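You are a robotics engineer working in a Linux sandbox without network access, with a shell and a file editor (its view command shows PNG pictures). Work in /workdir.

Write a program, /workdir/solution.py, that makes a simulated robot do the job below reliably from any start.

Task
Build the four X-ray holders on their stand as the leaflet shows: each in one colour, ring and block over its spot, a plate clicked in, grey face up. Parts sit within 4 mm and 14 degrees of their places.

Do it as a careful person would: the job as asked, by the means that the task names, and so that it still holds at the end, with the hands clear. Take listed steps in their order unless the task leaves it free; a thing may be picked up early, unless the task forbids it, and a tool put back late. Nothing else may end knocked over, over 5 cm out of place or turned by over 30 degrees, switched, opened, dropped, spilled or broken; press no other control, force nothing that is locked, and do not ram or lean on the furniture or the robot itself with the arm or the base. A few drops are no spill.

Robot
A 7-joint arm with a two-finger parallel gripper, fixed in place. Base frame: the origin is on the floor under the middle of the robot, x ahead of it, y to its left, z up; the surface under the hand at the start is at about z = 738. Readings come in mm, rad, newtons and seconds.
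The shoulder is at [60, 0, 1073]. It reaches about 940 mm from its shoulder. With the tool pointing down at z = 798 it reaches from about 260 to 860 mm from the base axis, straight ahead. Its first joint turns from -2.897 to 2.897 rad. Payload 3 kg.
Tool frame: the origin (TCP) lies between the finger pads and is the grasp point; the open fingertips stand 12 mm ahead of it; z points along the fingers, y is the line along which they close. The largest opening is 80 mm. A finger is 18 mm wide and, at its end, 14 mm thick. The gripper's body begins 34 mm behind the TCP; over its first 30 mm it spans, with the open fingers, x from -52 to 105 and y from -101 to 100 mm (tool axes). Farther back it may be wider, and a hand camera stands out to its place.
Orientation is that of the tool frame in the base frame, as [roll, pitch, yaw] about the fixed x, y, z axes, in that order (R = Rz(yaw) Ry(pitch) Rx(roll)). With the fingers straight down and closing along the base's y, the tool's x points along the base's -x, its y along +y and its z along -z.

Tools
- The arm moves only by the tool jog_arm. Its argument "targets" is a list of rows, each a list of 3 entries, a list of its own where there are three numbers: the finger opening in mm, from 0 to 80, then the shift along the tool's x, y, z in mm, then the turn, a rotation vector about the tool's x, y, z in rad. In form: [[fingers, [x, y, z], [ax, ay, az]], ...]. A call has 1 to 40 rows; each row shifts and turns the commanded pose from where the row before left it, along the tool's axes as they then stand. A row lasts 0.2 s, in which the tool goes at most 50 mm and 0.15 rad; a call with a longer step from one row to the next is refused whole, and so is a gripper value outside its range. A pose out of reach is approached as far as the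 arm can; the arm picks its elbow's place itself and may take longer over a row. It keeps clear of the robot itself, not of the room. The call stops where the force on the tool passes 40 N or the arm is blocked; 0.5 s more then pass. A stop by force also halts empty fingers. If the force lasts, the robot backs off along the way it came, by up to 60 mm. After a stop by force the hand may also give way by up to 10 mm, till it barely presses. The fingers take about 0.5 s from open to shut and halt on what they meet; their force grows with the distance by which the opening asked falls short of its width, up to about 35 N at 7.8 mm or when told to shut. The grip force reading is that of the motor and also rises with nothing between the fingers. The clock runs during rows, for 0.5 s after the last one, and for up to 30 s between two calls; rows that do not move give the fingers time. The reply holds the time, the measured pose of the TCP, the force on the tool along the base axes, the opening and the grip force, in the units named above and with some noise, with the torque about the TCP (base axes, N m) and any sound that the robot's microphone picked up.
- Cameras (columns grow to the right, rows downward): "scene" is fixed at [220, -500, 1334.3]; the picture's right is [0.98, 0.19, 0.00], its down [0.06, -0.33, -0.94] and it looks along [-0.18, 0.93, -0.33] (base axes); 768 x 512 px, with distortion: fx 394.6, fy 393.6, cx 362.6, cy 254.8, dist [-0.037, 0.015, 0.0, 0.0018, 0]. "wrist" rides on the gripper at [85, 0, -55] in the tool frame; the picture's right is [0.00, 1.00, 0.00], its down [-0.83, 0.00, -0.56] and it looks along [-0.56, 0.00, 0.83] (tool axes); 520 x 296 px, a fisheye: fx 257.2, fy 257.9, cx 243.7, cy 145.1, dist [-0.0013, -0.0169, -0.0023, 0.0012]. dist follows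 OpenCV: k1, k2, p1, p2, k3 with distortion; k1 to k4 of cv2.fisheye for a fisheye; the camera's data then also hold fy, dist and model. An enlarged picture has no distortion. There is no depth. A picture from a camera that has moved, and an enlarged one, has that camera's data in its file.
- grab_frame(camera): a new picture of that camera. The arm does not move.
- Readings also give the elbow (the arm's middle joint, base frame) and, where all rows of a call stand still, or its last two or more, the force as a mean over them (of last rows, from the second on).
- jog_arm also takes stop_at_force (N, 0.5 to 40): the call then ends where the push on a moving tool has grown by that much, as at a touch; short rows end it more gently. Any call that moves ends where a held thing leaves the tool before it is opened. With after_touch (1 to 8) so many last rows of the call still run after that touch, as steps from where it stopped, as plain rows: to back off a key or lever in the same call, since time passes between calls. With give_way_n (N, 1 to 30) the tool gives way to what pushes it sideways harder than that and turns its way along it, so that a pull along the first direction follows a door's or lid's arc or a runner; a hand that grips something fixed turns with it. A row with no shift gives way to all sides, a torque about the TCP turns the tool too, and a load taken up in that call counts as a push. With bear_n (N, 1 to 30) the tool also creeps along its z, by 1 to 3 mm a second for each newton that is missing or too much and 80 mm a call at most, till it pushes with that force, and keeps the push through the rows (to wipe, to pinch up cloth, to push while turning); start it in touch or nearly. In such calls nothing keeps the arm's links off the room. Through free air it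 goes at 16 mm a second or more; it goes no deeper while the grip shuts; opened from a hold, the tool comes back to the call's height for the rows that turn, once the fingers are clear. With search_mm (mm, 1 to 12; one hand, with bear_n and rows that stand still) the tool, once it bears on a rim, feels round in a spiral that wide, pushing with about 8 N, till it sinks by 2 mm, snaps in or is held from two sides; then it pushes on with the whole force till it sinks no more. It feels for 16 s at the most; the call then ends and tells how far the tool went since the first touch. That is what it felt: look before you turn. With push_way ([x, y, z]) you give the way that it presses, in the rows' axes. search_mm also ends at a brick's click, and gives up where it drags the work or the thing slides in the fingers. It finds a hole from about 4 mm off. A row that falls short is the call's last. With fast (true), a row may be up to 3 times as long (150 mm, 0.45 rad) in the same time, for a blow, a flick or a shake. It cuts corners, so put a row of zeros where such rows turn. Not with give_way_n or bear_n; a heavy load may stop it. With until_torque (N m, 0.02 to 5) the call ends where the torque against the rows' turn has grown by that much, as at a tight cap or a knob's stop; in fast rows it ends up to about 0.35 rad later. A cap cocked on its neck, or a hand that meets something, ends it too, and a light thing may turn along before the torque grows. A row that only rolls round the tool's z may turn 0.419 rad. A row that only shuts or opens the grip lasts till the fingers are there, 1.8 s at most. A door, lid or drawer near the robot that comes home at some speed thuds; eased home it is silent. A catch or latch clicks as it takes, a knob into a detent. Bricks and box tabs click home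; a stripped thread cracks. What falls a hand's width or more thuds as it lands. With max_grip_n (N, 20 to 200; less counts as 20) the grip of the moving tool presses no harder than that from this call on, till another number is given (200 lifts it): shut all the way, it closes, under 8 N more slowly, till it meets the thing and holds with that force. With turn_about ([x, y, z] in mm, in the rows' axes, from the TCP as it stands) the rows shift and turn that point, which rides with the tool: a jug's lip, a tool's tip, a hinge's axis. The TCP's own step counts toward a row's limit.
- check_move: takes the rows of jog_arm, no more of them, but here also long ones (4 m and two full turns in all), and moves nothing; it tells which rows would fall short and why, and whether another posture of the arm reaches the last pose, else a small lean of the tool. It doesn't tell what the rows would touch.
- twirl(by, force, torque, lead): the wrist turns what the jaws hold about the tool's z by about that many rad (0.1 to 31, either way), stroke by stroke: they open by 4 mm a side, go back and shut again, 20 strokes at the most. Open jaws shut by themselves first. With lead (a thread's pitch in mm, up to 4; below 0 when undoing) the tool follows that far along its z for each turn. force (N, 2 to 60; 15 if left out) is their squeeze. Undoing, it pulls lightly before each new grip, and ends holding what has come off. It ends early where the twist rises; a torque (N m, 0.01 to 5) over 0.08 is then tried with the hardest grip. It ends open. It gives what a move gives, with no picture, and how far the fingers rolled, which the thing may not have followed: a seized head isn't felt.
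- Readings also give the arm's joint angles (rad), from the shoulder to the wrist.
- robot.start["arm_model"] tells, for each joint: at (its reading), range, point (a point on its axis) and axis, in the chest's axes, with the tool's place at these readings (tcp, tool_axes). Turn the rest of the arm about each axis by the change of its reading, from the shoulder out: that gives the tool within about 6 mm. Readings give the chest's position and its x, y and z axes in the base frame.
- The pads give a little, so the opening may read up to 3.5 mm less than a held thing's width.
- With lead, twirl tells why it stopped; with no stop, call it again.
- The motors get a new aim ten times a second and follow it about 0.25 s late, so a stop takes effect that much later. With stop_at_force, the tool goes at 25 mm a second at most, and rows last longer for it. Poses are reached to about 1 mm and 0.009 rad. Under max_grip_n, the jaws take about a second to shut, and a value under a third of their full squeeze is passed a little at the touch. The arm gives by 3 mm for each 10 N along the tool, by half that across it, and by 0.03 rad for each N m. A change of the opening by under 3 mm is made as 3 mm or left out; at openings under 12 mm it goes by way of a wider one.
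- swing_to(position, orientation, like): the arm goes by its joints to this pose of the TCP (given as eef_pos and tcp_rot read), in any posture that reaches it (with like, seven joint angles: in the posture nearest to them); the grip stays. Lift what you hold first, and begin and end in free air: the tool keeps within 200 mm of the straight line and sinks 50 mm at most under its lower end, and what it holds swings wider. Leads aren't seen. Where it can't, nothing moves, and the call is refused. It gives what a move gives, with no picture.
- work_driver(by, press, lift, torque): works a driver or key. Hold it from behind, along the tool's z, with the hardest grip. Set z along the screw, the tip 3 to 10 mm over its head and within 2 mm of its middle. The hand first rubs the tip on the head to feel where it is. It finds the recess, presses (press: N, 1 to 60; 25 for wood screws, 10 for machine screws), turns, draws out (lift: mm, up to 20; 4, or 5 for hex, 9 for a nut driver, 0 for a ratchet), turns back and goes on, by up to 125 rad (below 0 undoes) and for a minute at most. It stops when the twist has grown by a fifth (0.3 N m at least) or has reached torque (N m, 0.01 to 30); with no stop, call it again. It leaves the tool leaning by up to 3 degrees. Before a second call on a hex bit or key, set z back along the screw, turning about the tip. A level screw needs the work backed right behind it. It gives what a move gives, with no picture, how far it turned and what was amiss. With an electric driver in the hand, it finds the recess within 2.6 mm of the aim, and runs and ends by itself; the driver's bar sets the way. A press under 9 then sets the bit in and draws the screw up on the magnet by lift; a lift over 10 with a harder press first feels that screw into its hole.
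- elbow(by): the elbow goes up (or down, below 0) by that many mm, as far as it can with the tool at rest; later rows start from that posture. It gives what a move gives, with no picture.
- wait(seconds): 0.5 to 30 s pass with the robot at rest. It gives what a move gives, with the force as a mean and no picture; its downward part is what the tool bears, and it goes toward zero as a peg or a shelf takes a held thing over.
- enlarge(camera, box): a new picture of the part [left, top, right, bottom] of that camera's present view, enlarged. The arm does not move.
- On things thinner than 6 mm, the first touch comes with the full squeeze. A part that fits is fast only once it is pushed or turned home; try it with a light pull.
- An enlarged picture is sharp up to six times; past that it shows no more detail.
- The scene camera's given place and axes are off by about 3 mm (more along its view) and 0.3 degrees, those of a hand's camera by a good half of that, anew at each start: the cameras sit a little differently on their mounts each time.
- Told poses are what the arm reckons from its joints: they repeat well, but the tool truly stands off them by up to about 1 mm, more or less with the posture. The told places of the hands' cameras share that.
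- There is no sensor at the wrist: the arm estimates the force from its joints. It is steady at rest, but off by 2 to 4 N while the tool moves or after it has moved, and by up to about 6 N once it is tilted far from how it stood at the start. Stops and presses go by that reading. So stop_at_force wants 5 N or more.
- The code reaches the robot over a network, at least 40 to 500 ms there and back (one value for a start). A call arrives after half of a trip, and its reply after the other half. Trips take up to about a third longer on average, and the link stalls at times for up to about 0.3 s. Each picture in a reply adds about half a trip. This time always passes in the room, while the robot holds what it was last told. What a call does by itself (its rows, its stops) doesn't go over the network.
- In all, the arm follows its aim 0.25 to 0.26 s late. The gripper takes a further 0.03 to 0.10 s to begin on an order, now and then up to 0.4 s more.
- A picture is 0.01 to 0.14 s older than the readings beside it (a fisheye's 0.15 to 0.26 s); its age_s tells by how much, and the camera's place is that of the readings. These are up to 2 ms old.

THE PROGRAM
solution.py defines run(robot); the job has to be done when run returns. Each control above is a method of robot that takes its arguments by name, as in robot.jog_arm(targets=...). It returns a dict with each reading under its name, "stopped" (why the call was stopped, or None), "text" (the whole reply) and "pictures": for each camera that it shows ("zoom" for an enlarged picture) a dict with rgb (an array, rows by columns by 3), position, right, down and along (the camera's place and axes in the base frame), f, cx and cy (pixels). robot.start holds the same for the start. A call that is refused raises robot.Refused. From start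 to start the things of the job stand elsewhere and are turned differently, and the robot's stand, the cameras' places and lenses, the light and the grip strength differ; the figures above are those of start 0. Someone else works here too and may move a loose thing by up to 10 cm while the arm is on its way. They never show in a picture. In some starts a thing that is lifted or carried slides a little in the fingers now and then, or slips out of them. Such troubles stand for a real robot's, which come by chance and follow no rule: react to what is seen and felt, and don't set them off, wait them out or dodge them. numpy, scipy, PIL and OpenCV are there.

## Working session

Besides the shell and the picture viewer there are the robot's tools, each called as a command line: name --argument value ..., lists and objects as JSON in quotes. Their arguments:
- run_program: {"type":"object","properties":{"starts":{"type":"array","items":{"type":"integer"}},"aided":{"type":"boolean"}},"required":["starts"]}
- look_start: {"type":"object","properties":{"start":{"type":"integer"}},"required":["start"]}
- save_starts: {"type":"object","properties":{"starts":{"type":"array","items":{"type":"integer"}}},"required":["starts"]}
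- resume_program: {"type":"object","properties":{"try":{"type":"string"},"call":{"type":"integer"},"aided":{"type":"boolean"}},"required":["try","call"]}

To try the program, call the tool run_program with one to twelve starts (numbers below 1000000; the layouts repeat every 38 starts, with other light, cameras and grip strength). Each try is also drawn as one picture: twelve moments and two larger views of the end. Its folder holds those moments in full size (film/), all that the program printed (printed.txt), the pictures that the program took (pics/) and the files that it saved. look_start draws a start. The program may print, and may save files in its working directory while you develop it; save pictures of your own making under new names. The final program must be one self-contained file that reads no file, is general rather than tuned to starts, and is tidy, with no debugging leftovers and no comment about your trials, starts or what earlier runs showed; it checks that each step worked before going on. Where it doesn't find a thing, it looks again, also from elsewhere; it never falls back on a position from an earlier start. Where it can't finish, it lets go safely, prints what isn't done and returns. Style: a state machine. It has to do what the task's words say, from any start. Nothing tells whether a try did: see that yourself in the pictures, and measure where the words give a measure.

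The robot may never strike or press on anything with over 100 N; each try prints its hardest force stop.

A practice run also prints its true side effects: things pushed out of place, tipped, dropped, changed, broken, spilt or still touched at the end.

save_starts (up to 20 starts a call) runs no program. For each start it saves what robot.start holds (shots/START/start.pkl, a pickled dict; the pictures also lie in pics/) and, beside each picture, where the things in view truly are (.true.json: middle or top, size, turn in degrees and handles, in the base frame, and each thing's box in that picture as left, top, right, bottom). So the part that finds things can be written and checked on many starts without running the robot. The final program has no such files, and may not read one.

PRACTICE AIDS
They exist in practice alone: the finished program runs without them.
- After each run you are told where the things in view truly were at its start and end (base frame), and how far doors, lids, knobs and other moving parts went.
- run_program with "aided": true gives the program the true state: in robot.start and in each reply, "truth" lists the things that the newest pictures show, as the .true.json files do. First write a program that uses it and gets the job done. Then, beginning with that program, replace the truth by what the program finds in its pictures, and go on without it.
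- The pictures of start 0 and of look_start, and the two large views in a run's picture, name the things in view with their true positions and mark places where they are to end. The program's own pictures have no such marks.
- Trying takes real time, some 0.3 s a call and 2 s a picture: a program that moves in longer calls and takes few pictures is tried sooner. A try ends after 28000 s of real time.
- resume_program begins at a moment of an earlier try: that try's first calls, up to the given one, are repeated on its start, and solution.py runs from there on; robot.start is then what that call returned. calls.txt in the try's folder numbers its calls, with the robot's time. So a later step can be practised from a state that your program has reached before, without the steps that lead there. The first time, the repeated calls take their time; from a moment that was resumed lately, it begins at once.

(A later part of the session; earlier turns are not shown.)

```bash
cd /workdir && ls && ls src && wc -l src/*.py && tail -5 solution.py
```

```text
build.py
chain.py
dbgfind.py
dev.py
dev2.py
drops.py
ed.py
endcheck.py
evfind.py
evsurvey.py
mc.py
mcfar.py
mk.sh
mont.py
pics
py
runs
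seefind.py
shots
show.py
showlog.py
solution.py
src
src_v15
src_v23
src_v28
src_v32
src_v33
src_v40
st.sh
start0
tmp
truth.py
00_head.py
10_geom.py
20_model.py
30_vision.py
32_fit.py
40_arm.py
50_plan.py
60_job.py
90_dev.py
e1.py
e2.py
e3.py
e4.py
e4h.py
e5.py
xkin.py
xlib.py
    17 src/00_head.py
   178 src/10_geom.py
   240 src/20_model.py
   154 src/30_vision.py
   319 src/32_fit.py
   184 src/40_arm.py
   309 src/50_plan.py
   415 src/60_job.py
   120 src/90_dev.py
    18 src/e1.py
    40 src/e2.py
    12 src/e3.py
    36 src/e4.py
    19 src/e4h.py
     4 src/e5.py
    22 src/xkin.py
    67 src/xlib.py
  2154 total
        open('detail.txt', 'w').write(DETAIL.getvalue()); DETAIL.seek(0); DETAIL.truncate()
        pickle.dump(dict(log=LOG, snaps=SNAPS), open('log.pkl', 'wb'))
OPT['stop']=lambda j,name: name=='VERIFY' and j.part.colour=='purple'
OPT['verbose']=2
OPT['resume']=('CHOOSE', {'parts': [('socket', 'teal', [[0.9999999762274027, 0.0002172302704415681, -1.8873361195668576e-05, -116.9202980005191], [-0.00021722871919010786, 0.9999999730310494, 8.215585136815928e-05, -0.20881294634024883], [1.8891207424530706e-05, -8.215174957899312e-05, 0.9999999964471061, -0.03529706411837097], [0.0, 0.0, 0.0, 1.0]], True, 0), ('arm', 'teal', [[0.9999999786878846, 0.00020602897354345394, -1.3277513951905962e-05, -117.07464984805691], [-0.00020598303554075854, 0.9999942948014203, 0.0033716369316696697, 0.09210762504127556], [1.3972093097290986e-05, -0.0033716341248702974, 0.9999943159279, 13.109804270218557], [0.0, 0.0, 0.0, 1.0]], True, 1), ('ring', 'teal', [[0.9999999979437536, 6.412872228141857e-05, 2.5592794620719546e-17, 207.83863296558073], [-6.412872228139753e-05, 0.9999999979437532, -9.437454981155151e-18, 11.86864458655164], [-4.3345299513185974e-19, 1.5544465429297418e-19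, 1.0, 0.0], [0.0, 0.0, 0.0, 1.0]], False, 0), ('block', 'teal', [[0.9130866063647867, 0.3224695421698276, -0.24957212113939833, 291.16893887553675], [-0.4077552202704658, 0.7176855854517517, -0.5645025073256628, -230.51816061884898], [-0.00292055121866162, 0.617204013926965, 0.7867977348550395, 3.673707023827312], [0.0, 0.0, 0.0, 1.0]], False, 0), ('plate', 'teal', [[0.9999815098490428, 0.0017455955907726521, 0.005825191504337965, 39.96582738430517], [-0.0017235090478940587, 0.9999913158902919, -0.003794424931953222, -213.36432969971494], [-0.005831764449166602, 0.0037843150021999983, 0.9999758344496998, 10.673940042944228], [0.0, 0.0, 0.0, 1.0]], False, 0), ('socket', 'orange', [[0.9999999524101039, 0.00029760900298152947, 8.129373656995447e-05, -38.91371959509156], [-0.0002975959572063536, 0.9999999428475058, -0.0001604419872252615, -0.023486503145864646], [-8.134148090365612e-05, 0.00016041778690250005, 0.9999999838248484, 0.0004460319597541229], [0.0, 0.0, 0.0, 1.0]], True, 0), ('arm', 'orange', [[0.9999999171357412, 0.00029952444301740175, 0.00027570567473778756, -38.95709048225337], [-0.00030009075520603734, 0.9999978407820024, 0.0020563017461793487, -0.06930248711510567], [-0.00027508916679391956, -0.00205638431250957, 0.9999978478024386, 13.948489577511147], [0.0, 0.0, 0.0, 1.0]], True, 1), ('ring', 'orange', [[0.9937177558973646, -0.11190806118938608, -0.0012678545414139192, -295.0139112841395], [0.11191496963421764, 0.9936765991857953, 0.00904741965004714, 48.82395003352546], [0.0002473581971709293, -0.009132473453809516, 0.999958267500468, -0.052880076329132386], [0.0, 0.0, 0.0, 1.0]], False, 0), ('block', 'orange', [[0.31091668995107913, -0.8307217046431126, 0.46177078875206645, 171.07622390258223], [0.9504371688385637, 0.27175414761375527, -0.1510591650475298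, -144.94853106307275], [-2.327786976057094e-21, 0.48585093669721635, 0.8740416851102912, 2.8668165270842483], [0.0, 0.0, 0.0, 1.0]], False, 0), ('plate', 'orange', [[0.9999839446663635, 0.0003444114704621781, -0.005656128555657531, 114.89068284092981], [-0.00037030750009630796, 0.9999894523705867, -0.004577993002358827, -213.33915047964175], [0.005654492183607905, 0.004580014007979456, 0.9999735247444466, 10.538659596037789], [0.0, 0.0, 0.0, 1.0]], False, 0), ('socket', 'purple', [[0.9999995487621965, 0.000737037762386574, 0.0005993752915054027, 39.16463662266002], [-0.0007369493328825552, 0.999999717538716, -0.00014774359242655775, -0.18798692851780885], [-0.0005994840148118648, 0.0001473018165378291, 0.9999998094605274, -0.014361908613505392], [0.0, 0.0, 0.0, 1.0]], True, 0), ('arm', 'purple', [[0.9999996882747808, 0.0007403704812741577, -0.0002744119021807083, 39.137048939916895], [-0.0007408077518062958, 0.9999984506821726, -0.001596820944626556, -0.26402945744899603], [0.00027322923793816694, 0.001597023733321507, 0.9999986874296279, 13.954239854113245], [0.0, 0.0, 0.0, 1.0]], True, 1), ('ring', 'purple', [[-0.657371334880592, 0.7233694458364368, 0.21118610964643322, 379.2511687472242], [-0.7392853104234762, -0.6733717584269151, 0.005263529719602082, -57.42519238848905], [0.14601423858437007, -0.15266669506913116, 0.9774316970240405, -8.22251582193743], [0.0, 0.0, 0.0, 1.0]], False, 1), ('block', 'purple', [[0.998651816327477, -0.04537067584067252, 0.025220061847502095, -225.49190966696872], [0.051909052638544756, 0.8728633163813209, -0.4851959203970812, -178.51744186042944], [-2.55040783572611e-19, 0.4858509366972163, 0.8740416851102911, 2.8668165270842483], [0.0, 0.0, 0.0, 1.0]], False, 0), ('plate', 'purple', [[0.9999586884137394, 0.0015478944579740551, 0.008956868237340938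, 39.97731308689336], [-0.0014743843003045222, 0.9999652275295015, -0.008207918299265794, -133.4967327669242], [-0.00896926177615133, 0.008194373351231927, 0.9999261995710341, 10.555907451009709], [0.0, 0.0, 0.0, 1.0]], False, 0), ('socket', 'green', [[0.999999884108432, -0.0003332498084467058, -0.0003474589012773953, 116.86341336154983], [0.0003333032206410881, 0.9999999326463588, 0.00015367576641726202, -0.33182184671165516], [0.00034740766545507515, -0.00015379155777834412, 0.9999999278280327, -0.05488946572505071], [0.0, 0.0, 0.0, 1.0]], True, 0), ('arm', 'green', [[0.9999996689094697, -0.0003327834019818553, -0.000742587475403029, 116.81180225746229], [0.0003275457838440118, 0.999975149688513, -0.007042209823287781, -0.44713164068310607], [0.0007449125524154461, 0.007041964260282118, 0.9999749276080105, 13.890410967393574], [0.0, 0.0, 0.0, 1.0]], True, 1), ('ring', 'green', [[0.9999994456817902, 0.0006472656738534404, 0.0008304717092634001, 116.90978372611559], [-0.0006125542724222145, 0.9991532985501201, -0.0411377050122807, -0.4581667655579072], [-0.0008563955720186183, 0.0411371734999081, 0.9991531411866061, 66.45120609566364], [0.0, 0.0, 0.0, 1.0]], True, 1), ('block', 'green', [[0.7451623411532381, 0.5839779573361503, -0.32202923884722395, -284.8063581125006], [-0.6668488007878309, 0.6573904908445222, -0.3509279405163254, -169.59973906718827], [0.006764777517158548, 0.47624309747511867, 0.8792876377457193, 2.8839085889160865], [0.0, 0.0, 0.0, 1.0]], False, 0), ('plate', 'green', [[0.9999953544714184, 0.00032845423890973054, -0.0030303718245743368, 114.89242807875213], [-0.0003539227968919481, 0.9999645917925131, -0.008407728580687336, -133.45560683058807], [0.0030275029704480796, 0.008408762040015684, 0.9999600626758642, 10.406755864459827], [0.0, 0.0, 0.0, 1.0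]], False, 0)], 'frame': [[0.7105640806354322, 0.7036324875442149, -9.890936917666782e-05, 654.3589113371456], [-0.7036324241951687, 0.7105640654584879, 0.0003471315826409513, 528.9028532744549], [0.00031453450247292427, -0.00017706339466938957, 0.9999999348582984, 758.0136976232747], [0.0, 0.0, 0.0, 1.0]], 'mount': [[0.0015077412459904255, -0.828099127487759, -0.5605836706240622, 81.74928336540216], [0.9999988508645858, 0.0011599259470150812, 0.0009761359051161712, -1.9213621759704984], [-0.0001581017463063876, -0.5605844981978796, 0.8280999247579179, -55.07077940052032], [0.0, 0.0, 0.0, 1.0]], 'aim': [[0.6559566622725382, 0.7233694458364368, 0.2155400242427331, 363.9968191910615], [0.601188204968536, -0.6733717584269151, 0.4302827177098266, -93.49788302489985], [0.4563919361984623, -0.15266669506913116, -0.8765838697978009, 78.6058571509024], [0.0, 0.0, 0.0, 1.0]], 'opening': 36.4, 'part': 12, 'held': None, 'width': 12}); OPT['call']=262
```

resume_program --try "042_start114" --call 262 --aided true

```text
start 114: the program ran to its end; ended at 621 s after 126 calls; force stops 0; side effects: none; picture: runs/044_start114/film.png
truly, at the start (base frame, mm): teal collared arm middle [525.0, 470.0, 820.0], turned -45.0 degrees; teal aiming ring middle [789.0, 370.0, 767.0], turned -45.0 degrees; teal holder block middle [669.0, 149.0, 759.0], turned -69.0 degrees; orange collared arm middle [473.0, 417.0, 820.0], turned -45.0 degrees; orange aiming ring middle [461.0, 748.0, 767.0], turned -38.0 degrees; orange holder block middle [689.0, 277.0, 764.0], turned 27.0 degrees; purple collared arm middle [479.0, 516.0, 820.0], turned -45.0 degrees; purple aiming ring middle [884.0, 251.0, 763.0], turned -177.0 degrees; purple holder block middle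 [347.0, 537.0, 764.0], turned -41.0 degrees; green collared arm middle [426.0, 463.0, 820.0], turned -45.0 degrees; green aiming ring middle [438.0, 629.0, 767.0], turned 81.0 degrees; green holder block middle [300.0, 608.0, 764.0], turned -87.0 degrees; sleeved plate middle [589.0, 407.0, 768.0], turned -45.0 degrees; sleeved plate middle [533.0, 350.0, 768.0], turned -45.0 degrees; sleeved plate middle [643.0, 354.0, 768.0], turned -45.0 degrees; sleeved plate middle [586.0, 297.0, 768.0], turned -45.0 degrees
truly, at the end (base frame, mm): teal collared arm middle [571.0, 612.0, 834.0], turned -45.0 degrees; teal aiming ring middle [550.0, 590.0, 833.0], turned -45.0 degrees; teal holder block middle [669.0, 149.0, 759.0], turned -69.0 degrees; orange collared arm middle [627.0, 557.0, 834.0], turned -45.0 degrees; orange aiming ring middle [461.0, 748.0, 767.0], turned -38.0 degrees; orange holder block middle [689.0, 277.0, 764.0], turned 27.0 degrees; purple collared arm middle [682.0, 502.0, 834.0], turned -45.0 degrees; purple aiming ring middle [660.0, 480.0, 832.0], turned -45.0 degrees; purple holder block middle [347.0, 537.0, 764.0], turned -41.0 degrees; green collared arm middle [737.0, 447.0, 834.0], turned -45.0 degrees; green aiming ring middle [716.0, 425.0, 832.0], turned -45.0 degrees; green holder block middle [300.0, 608.0, 764.0], turned -87.0 degrees; sleeved plate middle [589.0, 407.0, 768.0], turned -45.0 degrees; sleeved plate middle [533.0, 350.0, 768.0], turned -45.0 degrees; sleeved plate middle [643.0, 354.0, 768.0], turned -45.0 degrees; sleeved plate middle [586.0, 297.0, 768.0], turned -45.0 degrees
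STOPPED by dev
```

```bash
cd /workdir && cat runs/044_start114/detail.txt | cut -c1-200 | head -150
```

```text
    #264 swing_to t417.2 at [350.9 -88.7 127.9] F[-1.1  1.4  0.6] w36.3  
    #265 jog_arm t418.9 at [351.  -88.8 128. ] F[-1.1  1.3  0.5] w79.9  
    #267 swing_to t421.0 at [ 387.2 -107.4  113.6] F[ 0.6 -0.3  0.7] w79.9  
    #268 jog_arm t422.5 at [ 387.1 -107.3  113.7] F[ 0.4 -0.3  0.6] w79.9  
    #270 swing_to t425.9 at [385.7 -66.9 108.2] F[ 1.1 -0.3  0.8] w79.9  
    #271 jog_arm t427.4 at [385.6 -66.9 107.7] F[ 1.  -0.4  0.6] w79.9  
    #273 swing_to t429.0 at [ 399.9 -107.2  138.3] F[0.5 0.6 0.4] w79.9  
    #274 jog_arm t430.4 at [ 400.1 -107.   138.3] F[0.4 0.6 0.5] w79.9  
LOCATE the purple holder's ring calls 263-275 t430 cpu 1.7
    fit purple ring pics [2, 1] x2 share 0.96 n332 [415.48 -16.39 -11.88] r[   0.4    0.2 -145.4]
    fit purple ring pics [2] x9 share 0.93 n137 [415.84 -20.79  -8.75] r[   0.2   -0.8 -146.5]
    fit purple ring pics [4, 3] x1 share 0.95 n390 [415.31 -17.17 -11.43] r[   0.2   -0.  -145.8]
    TRUTH [397.8   8.5  -1.1] tilt 0 mine [398.2   8.   -1. ]
PLAN the purple holder's ring calls 275-275 t430 cpu 4.0
    #276 swing_to t445.8 at [361.  -29.9  59.9] F[ 0.8  0.9 -0.3] w79.9  
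    #277 jog_arm t447.3 at [360.9 -30.6  45. ] F[ 2.1  0.6 -0. ] w79.9  
    #278 jog_arm t448.8 at [360.9 -29.7  25.2] F[ 3.   0.6 -0.7] w79.9  
    #279 jog_arm t450.5 at [361.7 -29.8  21.1] F[ 3.  1. -0.] w80.1  
    #280 jog_arm t452.7 at [348.7 -51.7  21.3] F[2.6 2.  2.2] w79.9  
    #281 jog_arm t454.0 at [349.9 -49.4  54.7] F[ 2.3  0.6 -1.3] w79.9  
SHOVE the purple holder's ring calls 275-281 t454 cpu 6.9
    #282 swing_to t456.6 at [173.7 -54.4 184.2] F[ 0.9 -0.5 -0. ] w79.9  
    #283 jog_arm t458.1 at [173.9 -54.5 183.9] F[ 0.8 -0.4 -0.3] w79.9  
    #285 swing_to t460.5 at [214.3 -70.6 131.3] F[0.1 0.6 0.6] w79.9  
    #286 jog_arm t461.9 at [214.1 -70.4 131.3] F[0.1 0.9 0.8] w79.9  
LOCATE the teal holder's ring calls 281-287 t462 cpu 0.3
    fit teal ring pics [6, 5] x1 share 0.97 n429 [207.94  12.    -0.91] r[-0.1 -0.1  0. ]
    TRUTH [207.5 -18.2   8.9] tilt 0 mine [207.9 -18.5   9. ]
PLAN the teal holder's ring calls 287-287 t462 cpu 0.5
    pick cost 20.0 opening 20 tilt 0 pad [ 13.9 -60.1   9. ] dir [ 0.  0. -1.] tumble True skew [0. 0. 0.]
    #288 swing_to t465.3 at [221.5 -47.8 120.7] F[-0.8  0.5  0.5] w79.9  
    #289 jog_arm t467.0 at [221.5 -48.1  57.5] F[-0.4  0.4  0.8] w20.0  
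    #291 jog_arm t469.8 at [221.3 -47.7  16.8] F[-1.  -0.3  0.8] w20.0  
    #292 jog_arm t471.4 at [221.3 -47.7  11.6] F[-1.3 -0.7  1. ] w20.0  
    #293 jog_arm t472.9 at [221.3 -47.7  11.6] F[-1.1 -0.6  1. ] w5.5  
    #294 jog_arm t474.4 at [221.6 -47.5  46.5] F[-0.6 -0.6 -0.4] w5.3  
GRASP the teal holder's ring calls 287-294 t474 cpu 0.2
    fit teal ring pics [7] x1 share 0.99 n215 [207.72  11.48  -0.31] r[-0.1  0.  -0. ]
    #295 wait t475.6 at [221.6 -47.5  46.4] F[-0.4 -0.7 -0.2] w5.3  
    #297 jog_arm t477.4 at [221.7 -47.7  89. ] F[-0.4 -0.8 -0.4] w5.3  
    #298 swing_to t480.5 at [ 192.8 -262.3   89.9] F[-0.1  0.1  0. ] w5.3  
    #299 jog_arm t482.2 at [ 193.1 -262.1   37. ] F[-0.6  0.1  1. ] w5.3  
    #300 jog_arm t483.9 at [ 193.1 -262.3   17.2] F[0.4 0.6 1.8] w5.3  
    #301 jog_arm t485.5 at [ 193.3 -262.2   12.7] F[-0.1  0.4  1.2] w5.3  
    #302 jog_arm t487.0 at [ 193.3 -262.2   12.7] F[0.2 0.5 1.3] w15.4  
    #303 jog_arm t488.3 at [ 192.7 -262.5   56.9] F[-0.3  0.3  0.2] w15.4  
LAY_DOWN the teal holder's ring calls 294-303 t488 cpu 0.8
    fit teal ring pics [8] x1 share 0.99 n146 [207.46  12.02  34.08] r[-0.4  0.2  0.1]
    #304 swing_to t491.0 at [ 188.9 -255.5  141.2] F[ 0.4  0.7 -0.2] w15.4  
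    #305 jog_arm t492.9 at [ 188.9 -255.6  140.4] F[-0.2  0.4  0.3] w80.1  
    #307 swing_to t495.1 at [ 209.2 -247.1  140.4] F[0.  0.3 0.5] w80.1  
    #308 jog_arm t496.6 at [ 208.9 -247.   140.5] F[0.  0.4 0.4] w80.1  
LOCATE the teal holder's ring calls 303-309 t497 cpu 0.3
    fit teal ring pics [10, 9] x1 share 0.95 n429 [ 200.5  -200.9    -0.32] r[ -0.4  -0.3 -19.6]
    TRUTH [ 190.2 -229.5    8.9] tilt 0 mine [ 190.2 -229.5    9. ]
PLAN the teal holder's ring calls 309-309 t497 cpu 0.8
    pick cost 4.0 opening 26 tilt 6 pad [ 0.   1.1 17. ] dir [ 0.    0.1  -0.99] tumble False skew [0. 0. 0.]
    #310 swing_to t500.1 at [ 199.2 -204.4   64.9] F[ 0.8 -0.7  0.8] w80.1  
    #311 jog_arm t501.9 at [ 199.3 -204.3   65. ] F[ 1.  -0.7  0.9] w26.4  
    #313 jog_arm t504.7 at [ 200.9 -200.5   24.1] F[0.4 0.2 0.8] w26.4  
    #314 jog_arm t506.4 at [ 201.  -199.9   19.7] F[-0.2  0.1  2.2] w26.4  
    #315 jog_arm t507.9 at [ 201.  -200.1   19.8] F[0.2 0.1 2.4] w11.4  
    #316 jog_arm t509.4 at [ 200.9 -200.4   54.3] F[-0.9  0.2 -0.7] w11.4  
GRASP the teal holder's ring calls 309-316 t509 cpu 0.1
    fit teal ring pics [11] x1 share 0.99 n215 [ 200.5  -200.95   -0.24] r[ -0.1   0.  -19.6]
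    #317 jog_arm t511.2 at [ 201.  -200.6  150. ] F[ 0.4  0.6 -1.3] w11.4  
    #318 swing_to t513.8 at [-117.5    1.9  180.3] F[ 0.4  0.4 -0. ] w11.4  
    #319 jog_arm t515.2 at [-116.5    1.3  180.5] F[0.9 0.4 0.4] w11.4  
CARRY the teal holder's ring calls 316-319 t515 cpu 0.8
    #321 jog_arm t517.1 at [-116.8    1.2  166.4] F[0.4 0.4 0.8] w11.4  
    #323 jog_arm t518.5 at [-116.9    0.6  164.3] F[ 1.1  0.8 -0. ] w11.4  
    #324 jog_arm t519.6 at [-116.9    0.9  163.2] F[ 1.1  0.6 -0. ] w11.4  
    #325 jog_arm t520.7 at [-116.9    0.6  162.1] F[ 1.2  0.8 -0.1] w11.4  
    #326 jog_arm t521.7 at [-116.9    0.9  159.8] F[0.9 0.5 0.4] w11.4  
ALIGN the teal holder's ring calls 319-326 t522 cpu 0.2
    fit teal ring pics [12] x1 share 0.95 n186 [-116.73    0.28  160.02] r[-0.5 -0.1  0.1]
    fit teal arm pics [12] x1 share 0.94 n156 [-117.04    0.07   13.11] r[-0.2 -0.  -0. ]
    fit teal ring pics [13] x1 share 0.94 n186 [-116.65    0.27  145.95] r[-0.6 -0.1  0.2]
    fit teal arm pics [13] x1 share 0.96 n138 [-116.97    0.06   13.11] r[-0.2 -0.  -0. ]
    held vs grasp [-0.08  0.38 -0.18] r[-0.2 -0.1  0. ] seat [-116.98    0.22   66.11] r[-0.2 -0.  -0. ] now [-117.06    0.42  139.68] r[-0.5 -0.   0.1]
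    TRUTH [-117.1  -30.   149. ] tilt 0 mine [-117.   -30.   148.9]
    #327 jog_arm t525.2 at [-117.1    0.8  111.5] F[0.8 0.3 1. ] w11.4  
    #328 jog_arm t526.7 at [-117.1    0.8  111.5] F[0.9 0.2 1. ] w21.6  
    #329 jog_arm t527.9 at [-117.    -0.4  141.4] F[0.3 1.3 0.9] w21.6  
INSERT the teal holder's ring calls 326-329 t528 cpu 0.0
    #330 jog_arm t528.8 at [-116.5    0.1  179.1] F[-0.6  0.4  0.3] w21.6  
    #331 swing_to t530.7 at [-144.2  -73.8  194.2] F[ 0.9 -0.1 -0.9] w21.6  
    #332 jog_arm t532.6 at [-144.4  -73.8  194.4] F[ 1.   0.6 -0.6] w79.4  
    #334 swing_to t535.8 at [-80.1 -68.  194.5] F[0.6 0.7 0.4] w79.4  
    #335 jog_arm t537.3 at [-80.2 -68.  194.4] F[0.3 0.8 0.2] w79.4  
VERIFY the teal holder's ring calls 329-336 t537 cpu 0.5
    fit teal ring pics [14, 15] x2 share 0.97 n413 [-116.84    0.04   66.98] r[ 2.2 -0.   0.1]
    fit teal arm pics [14, 15] x2 share 0.89 n187 [-116.98   -0.29   13.08] r[ 0.2 -0.1 -0. ]
    TRUTH [-117.1  -30.    75. ] tilt 3 mine [-116.8  -30.7   74.8]
    #337 swing_to t541.3 at [245.8 -21.3 168.7] F[-1.   1.3  0.8] w79.4  
    #338 jog_arm t542.8 at [245.5 -21.1 169. ] F[-1.1  1.4  0.4] w79.4  
    #340 swing_to t544.9 at [340.4 -41.8 108.1] F[0.9 0.6 0.4] w79.4  
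    #341 jog_arm t546.4 at [340.3 -41.8 108. ] F[0.4 0.8 0.3] w79.4  
LOCATE the purple holder's ring calls 336-342 t546 cpu 1.5
    fit purple ring pics [17, 16] x2 share 0.92 n413 [405.83 -36.06 -10.66] r[  -0.1   -0.3 -147.3]
    fit purple ring pics [17] x7 share 0.91 n205 [406.33 -35.65 -11.03] r[  -0.1   -0.1 -147. ]
    TRUTH [389.2  -9.9  -1.1] tilt 0 mine [389.4 -10.4  -1. ]
PLAN the purple holder's ring calls 342-342 t546 cpu 1.2
    pick cost 55.2 opening 32 tilt 48 pad [ 5.6  0.  18.5] dir [-0.74  0.   -0.67] tumble True skew [ 8. -8.  0.]
    #343 swing_to t554.0 at [379.6 -60.   89.2] F[ 1.3  1.5 -1.2] w79.4  
    #344 jog_arm t555.7 at [379.3 -60.7  45.4] F[1.2 1.6 0.7] w31.2  
    #346 ARMGAP real 18 planned 17 [-0.02 -0.    0.04 -0.01 -0.08  0.01  0.04]
    #346 jog_arm t558.2 at [397.2 -42.4  14.6] F[ 0.2  1.5 -0.7] w31.2  
    #347 ARMGAP real 15 planned 14 [-0.02 -0.    0.04 -0.   -0.08  0.    0.04]
    #347 jog_arm t559.9 at [399.1 -39.6  11.6] F[ 1.   1.4 -1.2] w31.2  
    #348 ARMGAP real 17 planned 15 [-0.02 -0.    0.04 -0.01 -0.08  0.01  0.04]
    #348 jog_arm t561.4 at [399.1 -39.8  12.2] F[1.3 1.5 1.2] w11.2  
    #349 jog_arm t562.9 at [399.4 -40.2  46. ] F[ 0.9  2.3 -1.7] w11.2  
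GRASP the purple holder's ring calls 342-349 t563 cpu 0.2
    fit purple ring pics [18] x1 share 0.87 n206 [405.8  -36.88 -10.1 ] r[   0.1   -0.5 -147.5]
    #350 wait t564.0 at [399.5 -39.8  46.3] F[ 1.1  1.8 -1.3] w11.2  
    #352 jog_arm t565.7 at [399.7 -39.8 119.5] F[ 2.1  1.5 -1.2] w11.2  
    #355 swing_to t568.3 at [394.7 -91.5 108.5] F[ 1.1  2.1 -0.4] w11.2  
    #356 swing_to t570.4 at [ 353.4 -136.5  104.6] F[ 0.7  1.4 -0.2] w11.2  
    #357 swing_to t574.5 at [ 220.4 -221.5  120. ] F[ 1.6  0.5 -0.7] w11.2  
    #358 jog_arm t576.1 at [ 220.2 -221.5   50.2] F[1.2 1.3 0.2] w11.2  
    #359 jog_arm t577.8 at [ 220.  -221.7   30. ] F[1.7 1.8 0.5] w11.2  
    #360 jog_arm t579.5 at [ 220.5 -221.3   25.3] F[1.4 1.5 0.2] w11.2  
    #361 jog_arm t581.0 at [ 220.6 -221.3   25.3] F[1.3 1.4 0.1] w21.3  
    #362 jog_arm t582.3 at [ 234.6 -246.5   60.7] F[ 1.   1.1 -1. ] w21.3  
LAY_DOWN the purple holder's ring calls 349-362 t582 cpu 0.6
    fit purple ring pics [19] x1 share 0.88 n151 [404.58 -32.9   21.27] r[  -2.9    6.7 -142.1]
    #363 swing_to t584.7 at [ 171.6 -246.7  139.8] F[-0.8  0.4 -0.7] w21.3  
    #364 jog_arm t586.5 at [ 171.5 -246.6  139.9] F[-1.1  0.5 -0.6] w80.1  
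    #366 swing_to t588.8 at [ 190.7 -255.2  139.7] F[ 0.  -0.   0.5] w80.1  
    #367 jog_arm t590.3 at [ 190.7 -255.2  139.6] F[-0.1  0.1  0.4] w80.1  
LOCATE the purple holder's ring calls 362-368 t590 cpu 0.3
    fit purple ring pics [21, 20] x1 share 0.95 n429 [ 216.85 -213.93   -0.71] r[  0.1  -0.3 -60.1]
    TRUTH [ 189.5 -228.8    8.9] tilt 0 mine [ 190.4 -229.1    9. ]
PLAN the purple holder's ring calls 368-368 t590 cpu 0.8
    pick cost 4.8 opening 26 tilt 6 pad [ 0.   1.1 17. ] dir [ 0.    0.1  -0.99] tumble False skew [0. 0. 0.]
    #369 swing_to t593.8 at [ 213.1 -215.3   64.6] F[-0.4  0.1  0.5] w80.1  
    #370 jog_arm t596.1 at [ 213.1 -215.3   64.7] F[-0.1 -0.1  0. ] w26.4  
    #372 jog_arm t598.8 at [ 216.6 -214.    24.6] F[0.2 0.2 1.7] w26.4  
    #373 jog_arm t600.5 at [ 217.7 -213.5   19.7] F[0.4 0.9 0.2] w26.4  
    #374 jog_arm t602.0 at [ 217.6 -213.5   19.7] F[0.5 0.8 0.5] w11.4  
    #375 jog_arm t603.5 at [ 217.6 -213.5   54.7] F[-0.7  0.9 -0.8] w11.4  
GRASP the purple holder's ring calls 368-375 t604 cpu 0.1
    fit purple ring pics [22] x1 share 0.98 n214 [ 216.66 -214.19   -0.18] r[ -0.1  -0.  -60.1]
    #376 jog_arm t604.7 at [ 217.8 -213.8   90.2] F[-0.8  0.6 -1.1] w11.4  
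    #377 swing_to t607.4 at [ 38.6   1.3 180.7] F[0.6 0.6 0.3] w11.4  
    #378 jog_arm t608.9 at [ 39.    1.2 180.8] F[0.9 0.5 0.2] w11.4  
CARRY the purple holder's ring calls 375-378 t609 cpu 0.5
    #380 jog_arm t610.7 at [ 39.1   0.7 167.3] F[-0.6  1.   0.8] w11.4  
    #382 jog_arm t612.1 at [ 39.1   0.7 165.9] F[-0.3  0.8  0.6] w11.4  
```

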